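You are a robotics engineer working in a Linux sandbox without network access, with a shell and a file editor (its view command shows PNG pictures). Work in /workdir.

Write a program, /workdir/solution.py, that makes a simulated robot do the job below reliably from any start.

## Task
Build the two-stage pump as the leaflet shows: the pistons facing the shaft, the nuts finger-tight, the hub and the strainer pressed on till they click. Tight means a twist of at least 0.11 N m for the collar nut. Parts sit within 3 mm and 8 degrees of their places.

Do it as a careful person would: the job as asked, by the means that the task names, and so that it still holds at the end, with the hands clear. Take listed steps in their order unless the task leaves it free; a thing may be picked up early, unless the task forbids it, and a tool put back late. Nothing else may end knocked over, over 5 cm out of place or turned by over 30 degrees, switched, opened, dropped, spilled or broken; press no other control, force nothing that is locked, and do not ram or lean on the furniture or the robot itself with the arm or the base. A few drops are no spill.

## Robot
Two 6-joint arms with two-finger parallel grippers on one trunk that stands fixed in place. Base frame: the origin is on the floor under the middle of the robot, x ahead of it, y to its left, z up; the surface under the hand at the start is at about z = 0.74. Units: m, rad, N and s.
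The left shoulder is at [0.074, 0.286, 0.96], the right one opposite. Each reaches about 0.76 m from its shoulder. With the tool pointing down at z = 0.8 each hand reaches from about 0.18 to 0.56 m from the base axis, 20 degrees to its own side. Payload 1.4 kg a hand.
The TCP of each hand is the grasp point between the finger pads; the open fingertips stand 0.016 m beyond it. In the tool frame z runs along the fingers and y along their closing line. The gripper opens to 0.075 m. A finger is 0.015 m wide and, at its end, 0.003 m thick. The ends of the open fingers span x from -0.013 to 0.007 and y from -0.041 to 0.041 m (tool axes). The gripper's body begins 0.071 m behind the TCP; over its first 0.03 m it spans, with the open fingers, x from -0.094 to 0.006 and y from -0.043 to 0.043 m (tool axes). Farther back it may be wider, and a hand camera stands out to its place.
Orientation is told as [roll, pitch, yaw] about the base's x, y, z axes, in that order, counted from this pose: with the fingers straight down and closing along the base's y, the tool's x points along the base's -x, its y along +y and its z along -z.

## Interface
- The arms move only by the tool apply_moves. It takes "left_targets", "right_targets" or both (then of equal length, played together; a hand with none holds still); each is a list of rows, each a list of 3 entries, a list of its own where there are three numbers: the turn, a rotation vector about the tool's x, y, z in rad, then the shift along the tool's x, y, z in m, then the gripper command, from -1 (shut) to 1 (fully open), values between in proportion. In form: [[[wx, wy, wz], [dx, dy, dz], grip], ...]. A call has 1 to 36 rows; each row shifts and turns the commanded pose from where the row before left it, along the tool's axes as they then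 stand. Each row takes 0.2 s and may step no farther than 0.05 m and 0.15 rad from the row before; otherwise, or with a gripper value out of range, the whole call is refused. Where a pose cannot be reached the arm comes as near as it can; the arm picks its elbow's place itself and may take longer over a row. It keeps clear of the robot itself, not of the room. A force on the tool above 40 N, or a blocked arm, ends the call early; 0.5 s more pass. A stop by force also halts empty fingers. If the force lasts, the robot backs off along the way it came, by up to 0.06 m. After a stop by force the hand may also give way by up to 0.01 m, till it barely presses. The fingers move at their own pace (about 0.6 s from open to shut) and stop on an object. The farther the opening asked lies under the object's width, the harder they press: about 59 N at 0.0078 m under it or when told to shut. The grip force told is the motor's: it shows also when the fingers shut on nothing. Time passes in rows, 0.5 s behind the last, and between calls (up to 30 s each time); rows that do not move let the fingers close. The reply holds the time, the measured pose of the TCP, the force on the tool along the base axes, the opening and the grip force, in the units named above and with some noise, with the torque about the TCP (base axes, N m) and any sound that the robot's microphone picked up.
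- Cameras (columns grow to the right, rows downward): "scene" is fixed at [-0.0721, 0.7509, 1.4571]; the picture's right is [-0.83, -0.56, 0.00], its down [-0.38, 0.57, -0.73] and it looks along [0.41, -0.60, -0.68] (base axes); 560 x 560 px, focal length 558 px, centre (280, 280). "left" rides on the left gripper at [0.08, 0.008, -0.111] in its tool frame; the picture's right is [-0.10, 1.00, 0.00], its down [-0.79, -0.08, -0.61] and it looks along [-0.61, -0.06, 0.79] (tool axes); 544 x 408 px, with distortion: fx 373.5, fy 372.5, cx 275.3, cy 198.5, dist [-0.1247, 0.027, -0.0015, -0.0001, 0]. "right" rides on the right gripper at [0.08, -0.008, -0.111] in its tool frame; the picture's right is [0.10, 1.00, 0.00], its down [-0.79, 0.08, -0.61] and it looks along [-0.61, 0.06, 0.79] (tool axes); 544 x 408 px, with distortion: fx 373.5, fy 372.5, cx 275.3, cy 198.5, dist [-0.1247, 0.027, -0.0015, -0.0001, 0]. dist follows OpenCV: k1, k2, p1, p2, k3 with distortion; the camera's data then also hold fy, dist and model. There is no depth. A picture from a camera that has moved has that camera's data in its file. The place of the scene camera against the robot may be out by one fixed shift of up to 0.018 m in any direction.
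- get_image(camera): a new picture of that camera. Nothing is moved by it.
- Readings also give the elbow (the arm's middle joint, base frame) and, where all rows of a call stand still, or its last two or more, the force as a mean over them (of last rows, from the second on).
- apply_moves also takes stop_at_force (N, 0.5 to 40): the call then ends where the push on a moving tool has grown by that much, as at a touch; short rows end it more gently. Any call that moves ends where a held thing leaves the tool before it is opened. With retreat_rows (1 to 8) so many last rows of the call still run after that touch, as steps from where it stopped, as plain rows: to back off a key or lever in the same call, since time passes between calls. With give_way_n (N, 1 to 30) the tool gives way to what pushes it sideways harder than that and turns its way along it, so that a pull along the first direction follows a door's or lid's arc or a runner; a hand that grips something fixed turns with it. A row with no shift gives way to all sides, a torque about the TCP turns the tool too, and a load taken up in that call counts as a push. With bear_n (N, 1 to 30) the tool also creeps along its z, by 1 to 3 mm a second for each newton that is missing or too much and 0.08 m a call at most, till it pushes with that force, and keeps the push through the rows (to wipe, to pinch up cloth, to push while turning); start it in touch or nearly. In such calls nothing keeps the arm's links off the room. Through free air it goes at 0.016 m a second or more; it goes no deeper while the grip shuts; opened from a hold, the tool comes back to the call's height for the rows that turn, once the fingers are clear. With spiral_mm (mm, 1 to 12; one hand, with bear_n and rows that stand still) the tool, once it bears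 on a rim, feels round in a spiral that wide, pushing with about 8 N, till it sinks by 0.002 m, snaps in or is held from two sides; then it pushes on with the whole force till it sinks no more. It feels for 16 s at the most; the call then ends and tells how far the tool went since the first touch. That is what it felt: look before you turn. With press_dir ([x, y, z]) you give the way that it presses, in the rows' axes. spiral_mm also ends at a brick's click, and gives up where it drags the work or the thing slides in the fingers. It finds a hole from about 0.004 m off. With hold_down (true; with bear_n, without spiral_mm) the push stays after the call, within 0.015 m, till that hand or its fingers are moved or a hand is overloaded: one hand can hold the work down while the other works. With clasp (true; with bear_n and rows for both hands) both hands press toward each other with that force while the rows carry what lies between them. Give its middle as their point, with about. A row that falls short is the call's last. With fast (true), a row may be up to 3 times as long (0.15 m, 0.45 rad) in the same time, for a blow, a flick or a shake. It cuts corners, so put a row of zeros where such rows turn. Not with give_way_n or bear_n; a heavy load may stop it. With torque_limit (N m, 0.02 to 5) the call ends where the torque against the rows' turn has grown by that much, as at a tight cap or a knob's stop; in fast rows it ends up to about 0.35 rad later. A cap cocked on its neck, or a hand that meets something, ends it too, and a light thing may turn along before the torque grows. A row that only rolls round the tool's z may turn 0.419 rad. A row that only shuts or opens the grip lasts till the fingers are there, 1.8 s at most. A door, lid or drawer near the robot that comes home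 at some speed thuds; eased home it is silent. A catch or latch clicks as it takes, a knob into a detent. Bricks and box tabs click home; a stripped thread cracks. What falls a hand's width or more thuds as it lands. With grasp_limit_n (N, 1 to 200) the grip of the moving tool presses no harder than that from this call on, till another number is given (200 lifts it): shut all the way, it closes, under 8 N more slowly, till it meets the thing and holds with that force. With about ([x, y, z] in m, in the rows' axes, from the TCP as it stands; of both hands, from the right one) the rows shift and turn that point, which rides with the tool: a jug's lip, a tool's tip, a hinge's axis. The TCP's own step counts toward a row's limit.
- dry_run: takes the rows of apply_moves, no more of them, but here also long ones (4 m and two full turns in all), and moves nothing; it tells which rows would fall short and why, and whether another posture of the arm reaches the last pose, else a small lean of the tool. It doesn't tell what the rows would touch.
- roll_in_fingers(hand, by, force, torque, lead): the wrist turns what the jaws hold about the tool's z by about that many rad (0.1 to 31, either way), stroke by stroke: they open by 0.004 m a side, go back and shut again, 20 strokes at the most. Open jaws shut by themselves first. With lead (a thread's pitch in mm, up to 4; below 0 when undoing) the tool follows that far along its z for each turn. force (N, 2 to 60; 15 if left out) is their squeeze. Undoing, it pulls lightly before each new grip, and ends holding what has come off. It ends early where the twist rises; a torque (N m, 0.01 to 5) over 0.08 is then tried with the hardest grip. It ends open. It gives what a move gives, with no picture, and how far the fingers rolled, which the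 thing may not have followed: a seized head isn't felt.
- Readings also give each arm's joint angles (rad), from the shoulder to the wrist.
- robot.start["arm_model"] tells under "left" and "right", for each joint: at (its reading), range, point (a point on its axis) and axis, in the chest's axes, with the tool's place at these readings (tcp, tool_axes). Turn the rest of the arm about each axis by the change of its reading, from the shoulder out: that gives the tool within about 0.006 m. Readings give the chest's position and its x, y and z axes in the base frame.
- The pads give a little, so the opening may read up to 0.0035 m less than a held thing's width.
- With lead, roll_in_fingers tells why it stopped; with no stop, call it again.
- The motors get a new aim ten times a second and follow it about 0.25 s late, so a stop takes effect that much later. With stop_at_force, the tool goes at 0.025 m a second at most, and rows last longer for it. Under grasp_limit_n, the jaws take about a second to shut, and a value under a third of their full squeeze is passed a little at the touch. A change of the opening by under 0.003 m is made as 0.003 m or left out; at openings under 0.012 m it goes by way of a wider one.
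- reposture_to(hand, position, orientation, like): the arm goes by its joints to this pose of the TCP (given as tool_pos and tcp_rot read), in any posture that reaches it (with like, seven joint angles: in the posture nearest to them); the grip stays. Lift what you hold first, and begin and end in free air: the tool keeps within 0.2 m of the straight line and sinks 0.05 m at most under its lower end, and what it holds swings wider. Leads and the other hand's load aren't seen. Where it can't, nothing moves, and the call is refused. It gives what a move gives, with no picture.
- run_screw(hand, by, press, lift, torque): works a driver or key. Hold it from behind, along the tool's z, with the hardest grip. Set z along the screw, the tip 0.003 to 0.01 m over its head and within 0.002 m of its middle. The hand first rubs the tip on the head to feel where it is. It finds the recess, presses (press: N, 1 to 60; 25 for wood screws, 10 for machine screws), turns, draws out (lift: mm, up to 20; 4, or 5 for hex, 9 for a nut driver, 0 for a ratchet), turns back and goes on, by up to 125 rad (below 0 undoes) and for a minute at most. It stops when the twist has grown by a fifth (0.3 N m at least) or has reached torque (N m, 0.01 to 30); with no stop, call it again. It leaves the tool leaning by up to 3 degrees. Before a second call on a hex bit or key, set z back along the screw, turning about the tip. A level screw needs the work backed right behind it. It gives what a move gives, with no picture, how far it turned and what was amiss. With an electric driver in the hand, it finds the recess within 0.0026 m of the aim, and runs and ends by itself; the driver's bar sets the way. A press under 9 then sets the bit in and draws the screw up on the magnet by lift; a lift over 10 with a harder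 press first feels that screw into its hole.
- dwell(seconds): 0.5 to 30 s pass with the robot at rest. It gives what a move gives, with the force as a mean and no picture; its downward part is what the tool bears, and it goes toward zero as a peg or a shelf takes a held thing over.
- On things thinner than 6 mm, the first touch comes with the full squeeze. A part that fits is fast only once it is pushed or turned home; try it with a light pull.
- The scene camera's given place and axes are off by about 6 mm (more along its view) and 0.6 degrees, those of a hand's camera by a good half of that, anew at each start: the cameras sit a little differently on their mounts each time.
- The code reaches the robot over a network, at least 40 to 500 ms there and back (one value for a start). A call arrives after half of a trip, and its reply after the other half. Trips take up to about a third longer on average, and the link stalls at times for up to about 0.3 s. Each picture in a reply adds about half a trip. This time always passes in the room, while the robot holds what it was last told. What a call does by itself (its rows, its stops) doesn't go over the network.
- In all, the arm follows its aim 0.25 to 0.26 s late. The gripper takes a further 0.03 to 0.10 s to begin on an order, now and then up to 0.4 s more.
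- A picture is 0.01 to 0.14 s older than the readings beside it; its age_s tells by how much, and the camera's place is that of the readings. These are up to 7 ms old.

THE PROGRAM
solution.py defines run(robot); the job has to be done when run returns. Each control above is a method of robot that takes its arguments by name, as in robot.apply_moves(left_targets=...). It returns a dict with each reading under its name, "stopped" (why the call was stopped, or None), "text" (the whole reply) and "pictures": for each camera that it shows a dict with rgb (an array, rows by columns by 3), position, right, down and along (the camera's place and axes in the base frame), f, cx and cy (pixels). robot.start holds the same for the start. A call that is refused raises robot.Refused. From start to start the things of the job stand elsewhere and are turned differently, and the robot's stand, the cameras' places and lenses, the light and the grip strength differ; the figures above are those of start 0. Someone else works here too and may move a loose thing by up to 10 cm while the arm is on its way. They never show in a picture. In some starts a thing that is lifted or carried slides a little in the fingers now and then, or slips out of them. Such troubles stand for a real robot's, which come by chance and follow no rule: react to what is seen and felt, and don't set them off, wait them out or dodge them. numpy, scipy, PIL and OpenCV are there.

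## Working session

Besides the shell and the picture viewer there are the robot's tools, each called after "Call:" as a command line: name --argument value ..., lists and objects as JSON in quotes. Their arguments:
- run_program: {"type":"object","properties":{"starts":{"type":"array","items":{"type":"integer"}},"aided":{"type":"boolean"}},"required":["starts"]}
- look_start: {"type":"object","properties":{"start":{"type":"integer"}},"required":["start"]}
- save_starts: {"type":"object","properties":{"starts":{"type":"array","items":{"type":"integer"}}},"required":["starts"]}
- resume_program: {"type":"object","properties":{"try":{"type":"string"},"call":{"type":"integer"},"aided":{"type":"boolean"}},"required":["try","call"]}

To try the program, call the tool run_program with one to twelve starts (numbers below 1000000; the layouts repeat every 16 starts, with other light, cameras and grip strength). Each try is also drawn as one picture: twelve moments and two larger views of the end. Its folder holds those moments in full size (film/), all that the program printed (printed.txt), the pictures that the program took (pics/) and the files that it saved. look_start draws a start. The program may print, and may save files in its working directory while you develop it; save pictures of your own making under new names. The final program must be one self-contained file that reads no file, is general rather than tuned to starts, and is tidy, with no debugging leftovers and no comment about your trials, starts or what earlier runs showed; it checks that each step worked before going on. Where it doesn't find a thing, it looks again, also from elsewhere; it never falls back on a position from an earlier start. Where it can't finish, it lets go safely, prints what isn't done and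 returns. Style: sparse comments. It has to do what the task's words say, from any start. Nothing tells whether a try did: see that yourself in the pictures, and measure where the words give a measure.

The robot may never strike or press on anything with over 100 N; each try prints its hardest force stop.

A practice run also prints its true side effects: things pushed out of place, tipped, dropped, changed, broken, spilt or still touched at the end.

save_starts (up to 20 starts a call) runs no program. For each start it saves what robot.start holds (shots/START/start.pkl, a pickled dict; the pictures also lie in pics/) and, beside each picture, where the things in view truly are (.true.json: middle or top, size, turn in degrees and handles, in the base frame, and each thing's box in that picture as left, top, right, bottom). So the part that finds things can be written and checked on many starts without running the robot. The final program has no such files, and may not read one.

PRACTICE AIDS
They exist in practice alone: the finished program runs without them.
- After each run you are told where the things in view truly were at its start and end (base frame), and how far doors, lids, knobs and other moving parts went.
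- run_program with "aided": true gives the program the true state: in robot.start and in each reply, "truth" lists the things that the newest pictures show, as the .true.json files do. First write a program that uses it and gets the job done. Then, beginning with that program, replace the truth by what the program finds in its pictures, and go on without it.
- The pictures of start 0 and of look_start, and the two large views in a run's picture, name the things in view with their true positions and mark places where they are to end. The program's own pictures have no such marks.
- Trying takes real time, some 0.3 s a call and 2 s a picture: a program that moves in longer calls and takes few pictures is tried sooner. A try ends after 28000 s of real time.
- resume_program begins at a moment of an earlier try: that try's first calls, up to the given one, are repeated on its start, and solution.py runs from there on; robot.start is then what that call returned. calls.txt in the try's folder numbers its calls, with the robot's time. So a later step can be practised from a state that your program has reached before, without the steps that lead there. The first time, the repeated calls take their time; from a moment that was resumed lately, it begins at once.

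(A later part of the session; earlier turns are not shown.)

```bash
cd /workdir && cat src/55_detect.py src/25_parts.py
```

```text
# ---------------------------------------------------------------- finding parts in a picture

EDGE_SAMPLES, TINT_SAMPLES, TILE = 56, 12, 24
SHIFTS = np.mgrid[-12:13:2, -12:13:2].reshape(2, -1).T


def spaced(weights, count):
    total = np.cumsum(weights)
    return np.searchsorted(total, (np.arange(count) + 0.5) * total[-1] / count)


@functools.cache
def looks(kind, rest, elevation):
    """Poses of a resting part at many turns, with the edges and tints that a camera on the -x side sees of each."""
    shape, pose = kind.shape, kind.rests[rest]
    period = 2 * math.pi if rest else 0 if kind is PLATE else kind.period
    step = 0.0055 if period < math.pi else 0.004 if (kind, rest) == (SHAFT, 1) else 0.008
    count = int(period * max(shape.radius, 0.02) / step) + 1
    rows = []
    for yaw in np.arange(count) * period / count:
        placed = flat(yaw=yaw) @ pose
        middle = carry(placed, shape.middle)
        eye = carry(inv(placed), middle + 0.27 * rot(Y * elevation * DEG) @ -X)
        edges = shape.outline(eye)
        length = norm(np.cross(shape.tangents[edges], unit(eye - shape.points[edges])))
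        edges = edges[spaced(shape.weights[edges] ** 2 * length, EDGE_SAMPLES)]
        tints = shape.true_colours(eye, placed[2, :3])
        tints = tints if len(tints) else np.array([0])
        tints = tints[spaced(np.bincount(shape.patches[tints])[shape.patches[tints]] ** -0.7, TINT_SAMPLES)]
        points = carry(placed, np.vstack([shape.points[edges], shape.spots[tints]])) - middle
        rows.append((shifted(placed, -middle), middle[2], points, shape.tangents[edges] @ placed[:3, :3].T,
                     shape.colours[tints]))
    return [np.array(column) for column in zip(*rows)]


def glare(kind, lying):
    """A lying shaft mirrors the mat, so less of its outline shows."""
    return 0.06 * bool(kind is SHAFT and lying)


def unexplained(view, known):
    """The picture's layers without the edges of the known solids."""
    layers = view.layers()
    marks = np.zeros((8, *layers.shape[1:]), np.uint8)
    for shape, pose in known:
        _, _, pixels, normals, _ = view.edges(shape, pose)
        marks[layer_of(normals), pixels[:, 1].round().astype(int), pixels[:, 0].round().astype(int)] = 1
    marks = np.array([cv2.dilate(mark, np.ones((7, 7))) for mark in marks]) > 0
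    marks = marks | np.roll(marks, 1, 0) | np.roll(marks, -1, 0)
    layers[:8][marks] = np.minimum(layers[:8][marks], 0.15)
    layers[8:] -= 1
    return layers


def suspects(view, wanted, known, area, level=TABLE):
    """Rough poses about that level, with scores, at which the wanted (kind, rest) pairs match the picture."""
    view = view.shrunk(min(1.0, (view.pose[2, 3] - level) / 0.26))
    layers, eye, border = unexplained(view, known), view.pose[:3, 3], 16
    busy = cv2.blur((layers[:8].max(0) > 0.6).astype(np.float32), (2 * TILE, 2 * TILE)) > 0.05
    layers = np.pad(layers.astype(np.float32), ((0, 0), (border, border), (border, border)))
    strides = np.array([1, layers.shape[2]])
    weights = np.r_[np.full(EDGE_SAMPLES, 1 / EDGE_SAMPLES), np.full(TINT_SAMPLES, 0.3 / TINT_SAMPLES)].astype(np.float32)
    tiles = np.mgrid[TILE // 2:busy.shape[1]:TILE, TILE // 2:busy.shape[0]:TILE].reshape(2, -1).T
    found = []
    for tile, spot in zip(tiles, view.on_level(tiles, level + 0.012)):
        ray = unit(spot - eye)
        if not busy[tile[1], tile[0]] or norm(spot - eye) > 0.43 or not area(spot):
            continue
        bearing = flat(yaw=math.atan2(ray[1], ray[0]))
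        sets = [looks(kind, rest, 8 * round(math.asin(-ray[2]) / DEG / 8)) for kind, rest in wanted]
        poses, heights, points, tangents, tints = (np.concatenate(column) for column in zip(*sets))
        heights = heights + level + 0.003
        points = carry(bearing, points) + (eye + ray * ((heights - eye[2]) / ray[2])[:, None])[:, None]
        pixels, normals, _ = view.normals(points[:, :EDGE_SAMPLES], carry(bearing, tangents))
        pixels = np.concatenate([pixels, view.pixels(points[:, EDGE_SAMPLES:])], 1)
        seen = view.shows(pixels, 0)
        cells = np.round(pixels + border).astype(int) @ strides + np.c_[layer_of(normals), tints] * layers[0].size
        cells = np.where(seen, cells, 0)
        scores = np.einsum("ij,ijk->ik", weights * seen, layers.take(cells[..., None] + SHIFTS @ strides, mode="clip"))
        scores /= np.maximum(seen @ weights / weights.sum(), 0.7)[:, None]
        first = 0
        for (kind, rest), one in zip(wanted, sets):
            own = scores[first:first + len(one[0])]
            k, shift = np.unravel_index(own.argmax(), own.shape)
            if own[k, shift] > 0.38 - glare(kind, rest):
                middle = view.on_level(tile + SHIFTS[shift], heights[first + k])[0]
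                found.append((own[k, shift], kind, rest, shifted(bearing @ poses[first + k], middle)))
            first += len(own)
    kept = []
    for suspect in sorted(found, key=lambda row: -row[0]):
        score, kind, rest, pose = suspect
        middle = carry(pose, kind.shape.middle)
        near = [other for other in kept if norm(carry(other[3], other[1].shape.middle) - middle) < 0.014]
        odd = rest >= kind.usual
        if odd and (sum(other[2] >= other[1].usual for other in kept) > 11 or sum(other[1] is kind for other in near) > 3):
            continue
        if not any(other[1:3] == (kind, rest) or other[0] > score + 0.15 for other in near):
            kept.append(suspect)
    return kept


def tint_match(view, kind, pose, others):
    """How well the part's coloured faces show their colours; the worst face counts most."""
    shape = kind.shape
    index = shape.true_colours(carry(inv(pose), view.pose[:3, 3]), pose[2, :3])
    index = index[view.clear(carry(pose, shape.spots[index] + shape.spot_normals[index] * 1.5 * MM), others)]
    columns, rows = view.pixels(carry(pose, shape.spots[index])).T.round().astype(int)
    shown = view.tints[shape.colours[index] - WARM, rows % view.rgb.shape[0], columns % view.rgb.shape[1]]
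    patches = shape.patches[index]
    return min([(shown[patches == patch].sum() + 3) / ((patches == patch).sum() + 3) for patch in set(patches)] + [1])


def refit(view, kind, pose, others, spread):
    """Fits a resting part whose place is known to about `spread` mm."""
    about = frame(carry(pose, kind.shape.middle))
    far = 2.6 * spread * MM * view.focal[0] / norm(about[:3, 3] - view.pose[:3, 3])
    reaches = [reach for reach in (12, 7, 4) if reach < far] + [3, 2]
    if tilt_of(pose) < LEVEL:
        sigma = sizes((spread, spread, 2), (0, 0, 6 if kind.period and kind is not PLATE else 0))
        return Fit([(view, kind.shape, pose, others)], about, sigma, reaches)
    sigma = sizes((spread, spread, 3), 6)
    rolled = [pose @ flat(yaw=spin) for spin in turns(72 if kind is SHAFT else 360)]
    fits = [Fit([(view, kind.shape, pose, others)], about, sigma, [max(reaches[0], 6), *reaches[1:]]) for pose in rolled]
    best, pose = max(zip(fits, rolled), key=lambda pair: pair[0].quality)
    for _ in range(2 if best.quality > 0.22 else 0):
        fit = best_fit([(view, kind.shape, best.move @ pose, others)], about, sigma, (4, 3, 2), scatter(sizes(1.5, 3), 7))
        gain, fit.move = fit.quality - best.quality, fit.move @ best.move
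        best = fit
        if gain < 0.03:
            break
    return best


def spin_scores(view, marks, poses, others):
    """How much of the marks is seen in the picture, for each of their poses."""
    scores = []
    for pose in poses:
        _, _, pixels, normals, weight = view.edges(marks, pose, others)
        offsets, strength = view.crossings(pixels, normals, 2) if len(weight) else (np.zeros((0, 1)), 0)
        scores.append(weight @ ((strength * np.exp(-0.5 * offsets ** 2)).max(1) - 0.15))
    return np.array(scores)


def spin_plate(view, part, others):
    """Turns the port plate's model till its holes lie on those in the pictures."""
    yaws, level = np.arange(120) * 3 * DEG, part.pose @ flat(yaw=-yaw_of(part.pose))
    boss = [(PLATE_BOSS, part.pose)]
    part.spins = 0.7 * part.spins + spin_scores(view, PLATE_HOLES, [level @ flat(yaw=yaw) for yaw in yaws], others + boss)
    part.pose = level @ flat(yaw=yaws[part.spins.argmax()])
    part.pose = Fit([(view, PLATE_HOLES, part.pose, others + boss)], part.pose, sizes(0, (0, 0, 2)), (3, 2)).move @ part.pose


def candidates(view, scene, floor_for):
    """Kinds and rough poses for the loose parts in a picture."""
    eye, kinds = view.pose[:3, 3], [kind for kind in KINDS if len(scene.fitted(kind)) < kind.count]
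    astray = [(kind, rest) for kind in kinds if kind in scene.astray for rest in range(len(kind.rests))]
    found = suspects(view, [(kind, rest) for kind in kinds for rest in range(kind.usual)], scene.fixed(), scene.in_reach)
    if astray:
        known = scene.solids([part for part in scene.loose() if part.kind in scene.astray and not (part.upright and part.belief > 3)])
        found += suspects(view, astray, known, scene.in_reach)
        for level in TABLE + np.array([0.045, 0.08]):
            found += suspects(view, astray, known, lambda spot: scene.floor.grown(15)[scene.floor.cells(spot)] > level - 0.02, level)
    for _, kind, _, rough in found:
        roughs = [rough]
        if kind is PISTON and tilt_of(rough) < LEVEL or kind is STRAINER and abs(rough[2, 2]) < 0.1:
            roughs.append(turned(rough, Z * math.pi, carry(rough, X * -1.5 * MM if kind is PISTON else kind.shape.middle)))
        yield from ((kind, pose) for rough in roughs for pose in scene.footings(kind, rough, eye, floor_for(kind)))
    for part in scene.loose():
        if not part.upright and norm(part.middle - eye) < 0.36 and view.shows(view.pixels(part.middle[None])).all():
            yield part.kind, part.pose


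def sightings(view, scene):
    """The loose parts that a picture shows, the surest first."""
    known, found, eye, floor_for = scene.fixed(), [], view.pose[:3, 3], functools.cache(scene.floor_for)
    for kind, placed in candidates(view, scene, floor_for):
        fit = refit(view, kind, placed, known, 2)
        if tilt_of(placed) > LEVEL and fit.quality > 0.25:
            pose = fit.move @ placed
            bedded = floor_for(kind).bed(pose, kind.cloud, eye - carry(pose, kind.shape.middle))
            if norm(bedded[:3, 3] - pose[:3, 3]) > 3 * MM:
                fit, placed = refit(view, kind, bedded, known, 2), bedded
        part = Part(kind, fit.move @ placed)
        part.lift, part.range = fit.state[2], norm(part.middle - eye)
        match = min(fit.quality, fit.weakest + 0.12) + glare(kind, tilt_of(placed) > 1)
        part.belief = (match - 0.25) * math.sqrt(min(fit.count, 500)) / 5
        if tilt_of(placed) > LEVEL:
            afloat = -floor_for(kind).rise(part.pose[None], kind.cloud, 1.5)[0]
            part.belief *= 0.9 * (not part.upright) * np.clip(1.6 - afloat / (8 * MM), 0.3, 1)
        if part.belief > 0.25:
            part.belief *= min(1, 1.4 * tint_match(view, kind, part.pose, known)) ** 2
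            found += [part] * bool(part.belief > 0.25)
    kept = []
    for part in sorted(found, key=lambda part: -part.belief):
        cloud = carry(part.pose, part.kind.cloud)
        outlines = [cv2.convexHull(view.pixels(carry(other.pose, other.kind.shape.hull)).astype(np.float32))
                    for other in kept if other.kind is not BOARD or part.kind is BOARD or part.middle[2] < TABLE + 0.02]
        samples = view.pixels(cloud[::max(1, len(cloud) // 40)]).tolist()
        if np.mean([any(cv2.pointPolygonTest(outline, sample, False) > 0 for outline in outlines) for sample in samples]) < 0.45:
            kept.append(part)
    return kept


def take_stock(view, scene, close=False):
    """Updates the loose parts by a picture; a close one is trusted over what was known. Returns those it shows."""
    seen, shifts = [], []
    for new in sightings(view, scene):
        new.pose = shifted(new.pose, -Z * new.lift * new.upright)
        twins = [part for part in scene.guesses if part.kind is new.kind and part not in seen and not part.fitted
                 and norm(part.middle - new.middle) < 0.018 and part.pose[:3, 2] @ new.pose[:3, 2] > 0.9
                 and part.upright == new.upright]
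        part = twins[0] if twins else new
        if twins:
            shifts += [new.middle - part.middle] * bool(new.upright and new.range < 0.3)
            if new.range < part.range or close and new.range < 0.3:
                spin = yaw_of(inv(new.pose) @ part.pose) * new.upright
                rest = wrap(spin, part.kind.period) if part.kind.period and part.kind is not PLATE else 0
                part.pose = new.pose @ flat(yaw=spin - rest)
                part.range = new.range
            part.belief, part.lift = min(part.belief + new.belief, 5), new.lift
        else:
            scene.guesses.append(new)
        if part.kind is PLATE:
            new.spins = part.spins
            spin_plate(view, new, scene.fixed())
            part.spins, part.pose = new.spins, part.pose @ flat(yaw=yaw_of(inv(part.pose) @ new.pose))
        seen.append(part)
    for part in [part for part in scene.guesses if not part.fitted and part not in seen]:
        if close and shifts and norm(part.middle - view.tool[:3, 3]) < 0.16 and not scene.by_pump(part):
            part.pose = shifted(part.pose, np.median(shifts, 0) * [1, 1, 0])
        others = scene.solids([part] + [other for other in scene.parts if other not in seen and not other.fitted
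                                        and norm(other.middle - part.middle) < 0.02])
        if norm(part.middle - view.pose[:3, 3]) < 0.36 and view.clear(carry(part.pose, part.kind.crown), others).mean() > 0.85:
            if refit(view, part.kind, part.pose, others, 3).quality < 0.35 - glare(part.kind, not part.upright):
                part.belief = part.belief * 0.4 - 0.3
    scene.sort_out()
    return seen
# ---------------------------------------------------------------- the parts and the hand (mm)

WARM, GREY = 8, 9
STUDS = [90 * DEG, 210 * DEG, 330 * DEG]
STUD_RING = 47


def rod(radius, z0, z1, chamfer, colour=None, **options):
    return [Prism(circle(radius), z0, z1 - chamfer, **options),
            Prism(circle(radius - chamfer), z1 - chamfer - 0.1, z1, colour, rims=(0, 1), sides=0)]


def gear():
    flank = [(10.5, 2.3), (15, 1.7), (17.6, 0.8)]
    tooth = [(radius, -width) for radius, width in flank] + flank[::-1]
    teeth = np.vstack([spun(tooth, k * math.pi / 5) for k in range(10)])
    return [Prism(circle(5.9), 0, 11, rims=(0.5, 0)), Prism(teeth, 9.7, 23.4, GREY, rims=(0.5, 1), sides=0.4)]


def ridge(angle, radii, levels):
    """A radial jaw or leg; each level is its height and its half widths at the two radii."""
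    points = [(radius, side * width, z) for z, *widths in levels for radius, width in zip(radii, widths)
              for side in (1, -1)]
    return Wedge(np.array(points) @ rot(Z * angle).T)


def housing():
    pieces = [Prism(box(-85, 85, -100, 100), 0, 10, GREY, rims=(0.4, 1)),
              Prism(box(-112, -80, -29.5, 29.5), 0, 10, GREY, rims=(0.4, 1)),
              Prism(around(circle(62), circle(19.2, (-87.6, 0))), 9, 45.8, GREY, rims=(0, 1)),
              hole(circle(7.2, (-88, 0)), 20, 45.8, rims=(0, 1))]
    for centre in ((0, 0), (0, -30)):
        pieces += [hole(circle(18.3, centre), 31.7, 45.8, rims=(0.5, 1)), hole(circle(6.4, centre), 15, 31.7, rims=(0, 1))]
    pieces += [Prism(circle(3.5, polar(STUD_RING, angle)), 30, 95.2) for angle in STUDS]
    for side in (1, -1):
        pieces += [Prism(circle(6.5, (74.1 * side, y)), 9, 12.6, rims=(0, 0.5), sides=0) for y in (89.1, -89.1)]
        pieces.append(Prism(box(-12.3, 12.3, *sorted([50 * side, 84 * side])), 9, 26.5, rims=(0, 1)))
    return pieces


def shaft():
    return gear() + [Prism(circle(11.3), 20, 41.6), Prism(circle(9.6, (1.5, 0)), 35, 55.3),
                     Prism(circle(7.45), 50, 87.6, GREY)] + rod(6, 80, 100, 1.5, GREY)


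def port_plate():
    pieces = [Prism(circle(58), 0, 7, GREY, rims=(0.5, 1)), Prism(circle(18.4), 7, 17.6, WARM),
              hole(circle(11.8), 0, 17.6, rims=(0.5, 1)), hole(circle(6.45, (0, -30)), 0, 7, rims=(0.5, 1))]
    for angle in STUDS:
        pieces += [hole(circle(4.45, polar(STUD_RING, angle)), 0, 7, rims=(0.5, 1)),
                   Prism(circle(1.7, polar(37, angle)), 7, 12.5, rims=(0.3, 0.3), sides=0.3)]
    return pieces


def plate_holes():
    return [Prism(circle(6.45, (0, -30)), 5, 7, rims=(0, 1), sides=0)] + [
        Prism(circle(4.45, polar(STUD_RING, angle)), 5, 7, rims=(0, 1), sides=0) for angle in STUDS]


def bearing(outer, seal, race, bore, height, colour):
    return [Prism(circle(outer), 0, height, GREY, rims=(0.5, 1)),
            Prism(circle(seal), height - 1, height, colour, rims=(0, 1), sides=0),
            Prism(circle(race), height - 1, height, rims=(0, 1), sides=0), hole(circle(bore), 0, height, rims=(0.3, 1))]


def piston():
    across = rot(Y * math.pi / 2)
    return [Prism(box(-15, 12, -12, 12), 0, 25.7, GREY),
            Prism(circle(6), -24.7, -14.5, pose=frame((0, 0, 17), across), rims=(1, 0.3)),
            Prism(hexagon(12), 11.5, 14.4, pose=frame((0, 0, 14.4), across), rims=(0.6, 1)),
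            hole(circle(4.4), 0, 25.7), hole(circle(2.4, (-10, 0)), 0, 25.7)]


def carrier():
    ends = [polar(STUD_RING, angle) for angle in STUDS]
    return [Prism(around(*[circle(12.6, end) for end in ends]), 0, 7.4, WARM, rims=(0.7, 1)),
            Prism(circle(21.4), 7.4, 19, WARM, rims=(0.5, 1)), hole(circle(17.85), 7.5, 19, rims=(0.4, 1)),
            hole(circle(10.5), 0, 7.5, rims=(1, 0.5))] + [hole(circle(4.45, end), 0, 7.4) for end in ends]


def nut():
    return [Prism(circle(9), 0, 1.6, WARM), Prism(hexagon(13.2, turn=30 * DEG), 1.6, 16, WARM, rims=(0.3, 1), sides=0.6),
            hole(circle(4.1), 0, 16)]


def hub():
    jaws = [ridge(k * 120 * DEG, (11, 19.7), [(12.5, 3.5, 6), (22.5, 3.5, 6), (25, 1.9, 3.4)]) for k in range(3)]
    return [Prism(circle(20), 0, 13, GREY, rims=(0.6, 1)), hole(circle(6.2), 0, 13)] + jaws


def spider():
    levels = [(0, 1, 2.1), (1.8, 1.9, 3.3), (9.2, 1.9, 3.3), (11, 1, 2.1)]
    return [Prism(circle(10.3), 0, 10.3, WARM, rims=(0.5, 1))] + [
        ridge((30 + k * 60) * DEG, (9.3, 20), levels) for k in range(6)]


def strainer():
    return [Prism(circle(7), 0, 15, GREY), Prism(circle(18), 13.2, 16.1), Prism(circle(17.1), 16, 50, GREY),
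            Prism(circle(18), 49.3, 52, GREY)]


def gear_board():
    corners = [circle(8, (x, y)) for x in (-97, 97) for y in (-27, 27)]
    return [Prism(around(*corners), 0, 20, GREY, rims=(0.5, 1))] + [hole(circle(6.3, (x, 0)), 0, 20, rims=(0, 1))
                                                                    for x in (-70, 0, 70)]


def finger(side):
    """A finger, with y counted from its inner face."""
    def level(z, front, back, inner, outer, outer_back):
        return [(front, side * inner, z), (front, side * outer, z), (back, side * inner, z), (back, side * outer_back, z)]

    knee = level(-11.9, 6.1, -29, 0.8, 7.65, 3.8)
    return [Wedge(level(14.5, 6.2, -5.6, 0, 2.9, 2.9) + knee), Wedge(knee + level(-50, 7.4, -62.9, 4.05, 22, 7))]
```

```bash
cd /workdir && cat src/20_view.py && sed -n 1,130p src/50_scene.py
```

```text
# ---------------------------------------------------------------- pictures and model fitting

def behind_trunk(eyes, points):
    """Whether the edge of the trunk's plate hides each point from its eye."""
    above, depth = eyes[..., 2] - 0.87, eyes[..., 2] - points[..., 2]
    edge = eyes + (points - eyes) * (above / np.maximum(depth, MM))[..., None]
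    return (above > 0) & (depth > above) & (edge[..., 0] < 0.176) & (np.abs(edge[..., 1]) < 0.45)


class View:
    """A picture with the pose of its camera; `blocked` marks the pixels that show the fingers."""

    def __init__(self, picture):
        self.rgb = picture["rgb"][:290]
        axes = np.array([picture["right"], picture["down"], picture["along"]], float).T
        self.told = frame(picture["position"], Rotation.from_matrix(axes).as_matrix())
        self.pose = self.told
        self.focal = np.array([picture["f"], picture.get("fy", picture["f"])])
        self.centre = np.array([picture["cx"], picture["cy"]])
        self.dist = np.array(picture.get("dist", np.zeros(5)), float)
        self.blocked = np.zeros(self.rgb.shape[:2], bool)
        self._slopes = self._tints = None

    def shrunk(self, scale):
        small = copy.copy(self)
        small.rgb = cv2.resize(self.rgb, None, fx=scale, fy=scale, interpolation=cv2.INTER_AREA)
        small.blocked = cv2.resize(self.blocked.astype(np.uint8), small.rgb.shape[1::-1]) > 0
        small.focal, small.centre = self.focal * scale, (self.centre + 0.5) * scale - 0.5
        small._slopes = small._tints = None
        return small

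    @property
    def slopes(self):
        if self._slopes is None:
            tone = cv2.GaussianBlur(np.sqrt(self.rgb.astype(np.float32) + 10) * 16, (0, 0), 0.6)
            self._slopes = [cv2.Scharr(tone, cv2.CV_32F, *order, scale=1 / 32) for order in ((1, 0), (0, 1))]
        return self._slopes

    @property
    def tints(self):
        """How WARM and how GREY each pixel is; the green mat is neither."""
        if self._tints is None:
            red, green, blue = np.moveaxis(cv2.GaussianBlur(self.rgb.astype(np.float32), (0, 0), 0.7), 2, 0)
            total = red + green + blue + 40
            warm = np.clip(((red - blue) / total - 0.06) / 0.07, 0, 1)
            mat = np.clip(((green - red) / total - 0.02) / 0.05, 0, 1)
            self._tints = np.array([warm, 1 - np.maximum(warm, mat)])
        return self._tints

    def layers(self):
        """How much of an edge lies near each pixel, for eight directions of its normal; then WARM and GREY."""
        gx, gy = self.slopes
        xx, xy, yy = (cv2.transform(product, np.full((1, 3), 1 / 3)) for product in (gx * gx, gx * gy, gy * gy))
        edges = []
        for cos, sin in polar(1.0, np.arange(8) * math.pi / 8).tolist():
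            across = xx * cos ** 2 + xy * (2 * cos * sin) + yy * sin ** 2
            edge = cv2.dilate((across / (xx + yy + 1e-6)) ** 3 * across / (across + 36), np.ones((3, 3)))
            edges.append(cv2.GaussianBlur(edge, (0, 0), 0.9))
        return np.concatenate([np.array(edges) - 0.5 * np.roll(edges, 4, 0), self.tints]) * ~self.blocked

    def pixels(self, points):
        local = (points - self.pose[:3, 3]) @ self.pose[:3, :3]
        x, y = np.moveaxis(np.clip(local[..., :2] / np.maximum(local[..., 2:], 1e-3), -1.3, 1.3), -1, 0)
        k1, k2, p1, p2, k3 = self.dist
        r2 = x * x + y * y
        gain = 1 + r2 * (k1 + r2 * (k2 + r2 * k3))
        return np.stack([x * gain + 2 * p1 * x * y + p2 * (r2 + 2 * x * x),
                         y * gain + p1 * (r2 + 2 * y * y) + 2 * p2 * x * y], -1) * self.focal + self.centre

    def on_level(self, pixels, height):
        matrix = np.array([[self.focal[0], 0, self.centre[0]], [0, self.focal[1], self.centre[1]], [0, 0, 1]])
        plain = cv2.undistortPoints(np.array(pixels, float).reshape(-1, 1, 2), matrix, self.dist)[:, 0]
        rays = np.c_[plain, np.ones(len(plain))] @ self.pose[:3, :3].T
        return self.pose[:3, 3] + rays * ((height - self.pose[2, 3]) / np.minimum(rays[:, 2], -1e-3))[:, None]

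    def normals(self, points, tangents):
        """The pixels of edge samples, their normals in the picture and their lengths in pixels to the metre."""
        pixels = self.pixels(points)
        along = (self.pixels(points + tangents * 1e-4) - pixels) * 1e4
        return pixels, unit(along)[..., ::-1] * [1, -1], norm(along)

    def shows(self, pixels, margin=3):
        size = np.array(self.rgb.shape[1::-1])
        cell = np.clip(np.round(pixels), 0, size - 1).astype(int)
        return ((pixels > margin) & (pixels < size - 1 - margin)).all(-1) & ~self.blocked[cell[..., 1], cell[..., 0]]

    def clear(self, points, others):
        """Which of the points are in the picture and hidden by none of the (shape, pose) pairs."""
        seen = self.shows(self.pixels(points)) & ~behind_trunk(self.pose[:3, 3], points)
        for shape, pose in others:
            if seen.any():
                back = inv(pose)
                seen[seen] = ~shape.hides(carry(back, points[seen]), carry(back, self.pose[:3, 3]))
        return seen

    def edges(self, shape, pose, others=()):
        """Visible edge samples of a shape: their indices, places, pixels, normals in the picture and weights."""
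        index = shape.outline(carry(inv(pose), self.pose[:3, 3]))
        index = index[self.clear(carry(pose, shape.points[index] + shape.away[index] * 1.3 * MM), others)]
        points = carry(pose, shape.points[index])
        pixels, normals, length = self.normals(points, shape.tangents[index] @ pose[:3, :3].T)
        length = np.minimum(length * norm(points - self.pose[:3, 3]) / self.focal[0], 1)
        return index, points, pixels, normals, shape.weights[index] * length

    def crossings(self, pixels, normals, reach):
        """Offsets and strengths of the picture's edges that lie across each normal."""
        offsets = np.arange(-reach - 0.5, reach + 0.6, 0.5)
        grid = (pixels[:, None] + normals[:, None] * offsets[:, None]).astype(np.float32)
        gx, gy = (cv2.remap(slope, grid, None, cv2.INTER_LINEAR) for slope in self.slopes)
        across = ((gx * normals[:, :1, None] + gy * normals[:, 1:, None]) ** 2).mean(2)
        power = np.sqrt(across)
        left, middle, right = power[:, :-2], power[:, 1:-1], power[:, 2:]
        aligned = (across / ((gx ** 2 + gy ** 2).mean(2) + 1e-6))[:, 1:-1] ** 2
        strength = (middle > left) & (middle >= right) & self.shows(grid[:, 1:-1], 1)
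        strength = strength * aligned * middle ** 2 / (middle ** 2 + 5.0 ** 2)
        return offsets[1:-1] + 0.25 * (left - right) / np.minimum(left - 2 * middle + right, -1e-6), strength


class Fit:
    """The pose at which some shapes lie on the edges of the pictures.

    Each sight is (view, shape, pose, others). All poses are moved alike: by `move`, a twist in the frame `about`
    whose expected size is `sigma`.
    """

    def __init__(self, sights, about, sigma, reaches=(6, 3, 2), start=None):
        sigma = np.maximum(sigma, 1e-7)
        prior = np.diag(sigma ** -2.0)
        state = np.zeros(6) if start is None else np.array(start, float)
        self.quality, self.weakest, self.count, self.info = 0.0, 0.0, 0.0, np.zeros((6, 6))
        for reach in reaches:
            rows = [row for row in (self._rows(sight, about, state, reach) for sight in sights) if row]
            if not rows:
                break
            jacobian, offsets, strength, weight, normals = (np.concatenate(column) for column in zip(*rows))
            step = np.zeros(6)
            for blur in np.geomspace(reach * 0.55, max(0.6, reach * 0.2), 7):
                pull = strength * np.exp(-0.5 * ((offsets - (jacobian @ step)[:, None]) / blur) ** 2)
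                total = pull.sum(1)
                aim = (pull * offsets).sum(1) / (total + 1e-9)
                trust = weight * total / (total + 0.25) / (1.5 + blur) ** 2
                self.info = jacobian.T @ (jacobian * trust[:, None])
                step = np.linalg.solve(self.info + prior, jacobian.T @ (trust * aim) - prior @ state)
            state = state + step
            match = (strength * np.exp(-0.5 * (offsets - (jacobian @ step)[:, None]) ** 2 / 0.9 ** 2)).max(1)
            self.count = weight.sum()
            self.quality = (weight * match).sum() / (self.count + 5)
            shares = weight * (polar(1.0, np.arange(6) * math.pi / 6) @ normals.T) ** 4
            self.weakest = (shares @ match / (shares.sum(1) + 2)).min()
        self.state = state
        self.spread = np.sqrt(np.diag(np.linalg.inv(self.info + prior)))
        self.move = about @ twist(state) @ inv(about)

    @staticmethod
    def _rows(sight, about, state, reach):
        view, shape, pose, others = sight
        moved = about @ twist(state)
        move = moved @ inv(about)
        _, points, pixels, normals, weight = view.edges(shape, move @ pose, others)
        if len(points) == 0:
            return None
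        axes = about[:3, :3].T
        nudges = [np.broadcast_to(axis, points.shape) for axis in axes]
        nudges += [np.cross(axis, points - moved[:3, 3]) for axis in axes]
        jacobian = np.stack([((view.pixels(points + 1e-5 * nudge) - pixels) * normals).sum(1) * 1e5
                             for nudge in nudges], 1)
        return (jacobian, *view.crossings(pixels, normals, reach), weight, normals)


def layer_of(normals):
    return np.round(np.arctan2(normals[..., 1], normals[..., 0]) * 8 / math.pi).astype(int) % 8


def best_fit(sights, about, sigma, reaches, starts, enough=1.0):
    best = None
    for start in starts:
        fit = Fit(sights, about, sigma, reaches, start)
        if best is None or fit.quality > best.quality:
            best = fit
        if best.quality > enough:
            break
    return best


def scatter(sigma, count):
    return np.vstack([np.zeros(6), np.random.default_rng(0).normal(0, sigma, (count - 1, 6))])


def sizes(shift, turn):
    return np.r_[np.broadcast_to(shift, 3) * MM, np.broadcast_to(turn, 3) * DEG]
# ---------------------------------------------------------------- what stands on the table

class Grasp:
    """A tool pose in a part's frame, with the opening that holds the part and the one that passes it. Fingers that
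    meet the part aslant stand `skew` wider till it turns with them; then `slant` changes its pose in the hand."""

    def __init__(self, pose, width, opening, price=0.0, skew=0.0, slant=None):
        self.pose, self.width, self.opening, self.price, self.skew, self.slant = pose, width, opening, price, skew, slant

    def moved(self, move, price=0.0):
        return Grasp(move @ self.pose, self.width, self.opening, self.price + price, self.skew, self.slant)


class Grip:
    """Two faces of a part, `width` apart along y about `at`, that the fingertips may pass from `top` down to `low`,
    the lower finger of a rolled hand down to `deep`. The part offers them again turned by each of `yaws`."""

    def __init__(self, width, low, top, yaws=range(0, 360, 10), at=(0, 0), slack=4.5, deep=None):
        self.width, self.low, self.top, self.slack, self.deep = np.array([width, low, top, slack, deep or low]) * MM
        self.yaws, self.at = np.array(yaws) * DEG, np.array(at) * MM

    def grasps(self, yaws, pitch, roll=0.0, flip=0.0, rise=0.0, price=0.0):
        """A positive pitch leans the hand toward its camera; a roll lifts one finger above the other."""
        cos, sin = math.cos(roll), math.sin(roll)
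        depth = self.top - self.low - rise
        if roll:
            depth = min(self.top - self.deep - rise - self.slack * sin, (self.width * sin + 9 * MM) / cos)
        width, bite = self.width * cos + depth * sin, depth * cos - self.width * sin
        rotation = rot(X * roll) @ rot(Z * flip) @ rot(-Y * pitch) @ DOWN
        crossing = np.r_[np.clip(6 * math.sin(pitch), -4, 4) * MM, 0, TIP - max(abs(pitch) - 0.7, 0) * 8 * MM]
        drop = (6 * MM - abs(crossing[0])) * abs(math.sin(pitch))
        middle = np.r_[self.at + [0, (width * cos - self.width) / 2], self.top - depth + width * sin / 2 + drop]
        pose, price = frame(middle - rotation @ crossing, rotation), price + max(0.0, 6 - bite / MM) * 0.5
        square = turned(pose, -X * roll, np.r_[self.at + [0, self.width / 2], self.top])
        square[1, 3] = self.at[1]
        grasp = Grasp(pose, self.width, width + 2 * self.slack, price, width - self.width, inv(square) @ pose)
        return [grasp.moved(flat(yaw=yaw)) for yaw in yaws if bite > 2.4 * MM]

    def side_grasps(self, down):
        """For a part on its side, in whose frame `down` points down; the fingers close about level."""
        grasps = []
        for yaw in self.yaws[np.abs(polar(1.0, self.yaws + math.pi / 2) @ down[:2]) < 0.25]:
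            line = rot(Z * yaw) @ Y
            along = unit(down - line * (down @ line))
            for closing in (line, -line)[:1 if len(self.yaws) > 30 else 2]:
                for pitch in np.arange(-50, 58, 6) * DEG:
                    rotation = rot(-closing * pitch) @ np.c_[np.cross(closing, along), closing, along]
                    for height in np.linspace(self.low + 2 * MM, self.top - 4 * MM, 3):
                        for bite, price in ((8 * MM, 1.0), (4.5 * MM, 1.7)):
                            place = rot(Z * yaw) @ np.r_[self.at, height] - rotation @ [5 * MM * math.sin(pitch), 0, TIP - bite]
                            grasps.append(Grasp(frame(place, rotation), self.width, self.width + 2 * self.slack,
                                                price + 6 * abs(down @ line)))
        return grasps


class Wall(Grip):
    """The grip with one finger in a ring's bore, which takes only so much of the finger's widening end."""

    def __init__(self, outer, bore, low, top):
        inner, self.bore = math.sqrt(bore ** 2 - 7 ** 2), bore * MM
        super().__init__(outer - inner, low, top, range(0, 360, 15), (0, -(outer + inner) / 2), 2.8)

    def grasps(self, yaws, pitch, roll=0.0, flip=0.0, rise=0.0, price=0.0):
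        side = round(math.cos(flip))
        for more in np.arange(12) * MM:
            for grasp in super().grasps([0], pitch, roll, flip, rise + more, price):
                end = carry(grasp.pose, FINGERS[side].points + Y * side * grasp.opening / 2 + Z * MM)
                end = end[end[:, 2] < self.top + MM, :2]
                centring = -X * (end[:, 0].max() + end[:, 0].min()) / 2
                if norm(end + centring[:2]).max() < self.bore - 1.2 * MM and np.ptp(end[:, 0]) < 1.65 * self.bore:
                    return [grasp.moved(flat(yaw=yaw) @ frame(centring), 8 * roll) for yaw in yaws]
        return []

    def side_grasps(self, down):
        return []


class Kind:
    """A sort of part. It looks the same after a turn by `period` (0: round). It is fitted by its first grip.
    It may be found `lying` at a tilt, and after a fall at any tilt up to `tumble`, on the sides given by `spins`.
    A flat part may have a `bore`, opening at that height, by which it can be dragged."""

    def __init__(self, name, pieces, count, period, grips, lying=0, tumble=180, spins=(0,), bore=0, step=1.2):
        self.name, self.count, self.period, self.grips, self.bore = name, count, period * DEG, grips, bore * MM
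        self.shape = Shape(pieces, step, step / 2.4)
        self.skin, self.cloud = self.shape.skin(0.75 * step), self.shape.skin(4)
        self.height, self.radius = self.shape.high[2], norm(self.shape.hull[:, :2]).max()
        self.crown = self.cloud[self.cloud[:, 2] > 0.4 * self.height]
        usual = [(0, 0)] + [(lying, spins[0])] * (lying > 0)
        others = [(tilt, spin) for tilt in range(18, tumble + 1, 18) for spin in spins[:1 if tilt == 180 else None]]
        self.usual = len(usual)
        self.rests = [self.rest(rot(Y * tilt * DEG) @ rot(Z * spin * DEG)) for tilt, spin in usual + others]

    def rest(self, rotation):
        """The pose on level ground with the middle over the origin."""
        pose = frame(rotation=rotation) @ frame(-self.shape.middle)
        return shifted(pose, -Z * carry(pose, self.shape.hull)[:, 2].min())


IDLER = Kind("idler gear", gear() + rod(6, 20, 41.5, 1.5, GREY), 1, 36,
             [Grip(12, 26, 40, deep=24.8), Grip(34.5, 13, 23.4, range(0, 360, 12))], spins=[18])
SHAFT = Kind("drive shaft", shaft(), 1, 36, [Grip(15, 62, 87)], lying=98, tumble=126, spins=[18])
PLATE = Kind("port plate", port_plate(), 1, 360, [Grip(37, 9, 17.6), Wall(18.4, 11.8, 8, 17.6)], tumble=36, bore=17.6)
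ECCENTRIC = Kind("eccentric bearing", bearing(20, 16.4, 12.6, 9.85, 13.8, WARM), 1, 0,
                 [Grip(40, 3, 13.8), Wall(20, 9.85, 1, 13.8)], tumble=90, bore=13.8)
PISTON = Kind("piston element", piston(), 3, 360,
              [Grip(24, 11, 25.7, (0, 180), (-1, 0), deep=3), Grip(39.1, 10, 22, (90,), (0, 5.1))],
              spins=(90, 270, 0, 180))
CARRIER = Kind("bearing carrier", carrier(), 1, 120, [Grip(43, 10, 19), Wall(21.4, 17.85, 8.5, 19)],
               tumble=54, spins=(0, 30, 60, 90), bore=10)
NUT = Kind("collar nut", nut(), 3, 60,
           [Grip(13, 7, 16, range(30, 360, 60), deep=3), Grip(14, 5, 16, range(0, 180, 15), slack=3.8, deep=3)])
BEARING = Kind("shaft bearing", bearing(17.5, 14.8, 10.5, 7.7, 10.8, GREY), 1, 0,
               [Grip(35, 4.4, 10.8, deep=2.2)], tumble=90, bore=10.8)
SPACER = Kind("bronze spacer", [Prism(circle(11.9), 0, 9.7, WARM, rims=(0.6, 1)), hole(circle(7.8), 0, 9.7, rims=(0.3, 1))],
              1, 0, [Grip(24, 2.5, 9.7)], tumble=90, bore=9.7)
HUB = Kind("coupling hub", hub(), 1, 120, [Grip(40, 3.5, 13), Grip(8.7, 14, 24, (90, 210, 330), (0, -15.3), 3.5)],
           spins=(0, 30, 60, 90))
STRAINER = Kind("suction strainer", strainer(), 1, 0, [Grip(35, 30, 52, deep=18)], lying=90)
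SPIDER = Kind("drive spider", spider(), 1, 60,
              [Grip(40, 3.5, 10.3, range(0, 360, 60)), Grip(6.3, 0.5, 10.3, range(30, 360, 60), (18, 0), 3)],
              tumble=90, spins=(0, 30))
BOARD = Kind("gear board", gear_board(), 1, 180, [], tumble=0, step=2.5)
KINDS = [BOARD, PLATE, CARRIER, SHAFT, STRAINER, IDLER, ECCENTRIC, HUB, SPIDER, BEARING, PISTON, SPACER, NUT]
HOUSING = Shape(housing(), 2.5, 1.0)
HOUSING_SKIN = HOUSING.skin(1.0)
PLATE_HOLES, PLATE_BOSS = Shape(plate_holes()), Shape([Prism(circle(18.4), 7, 17.6)])


class Part:
```

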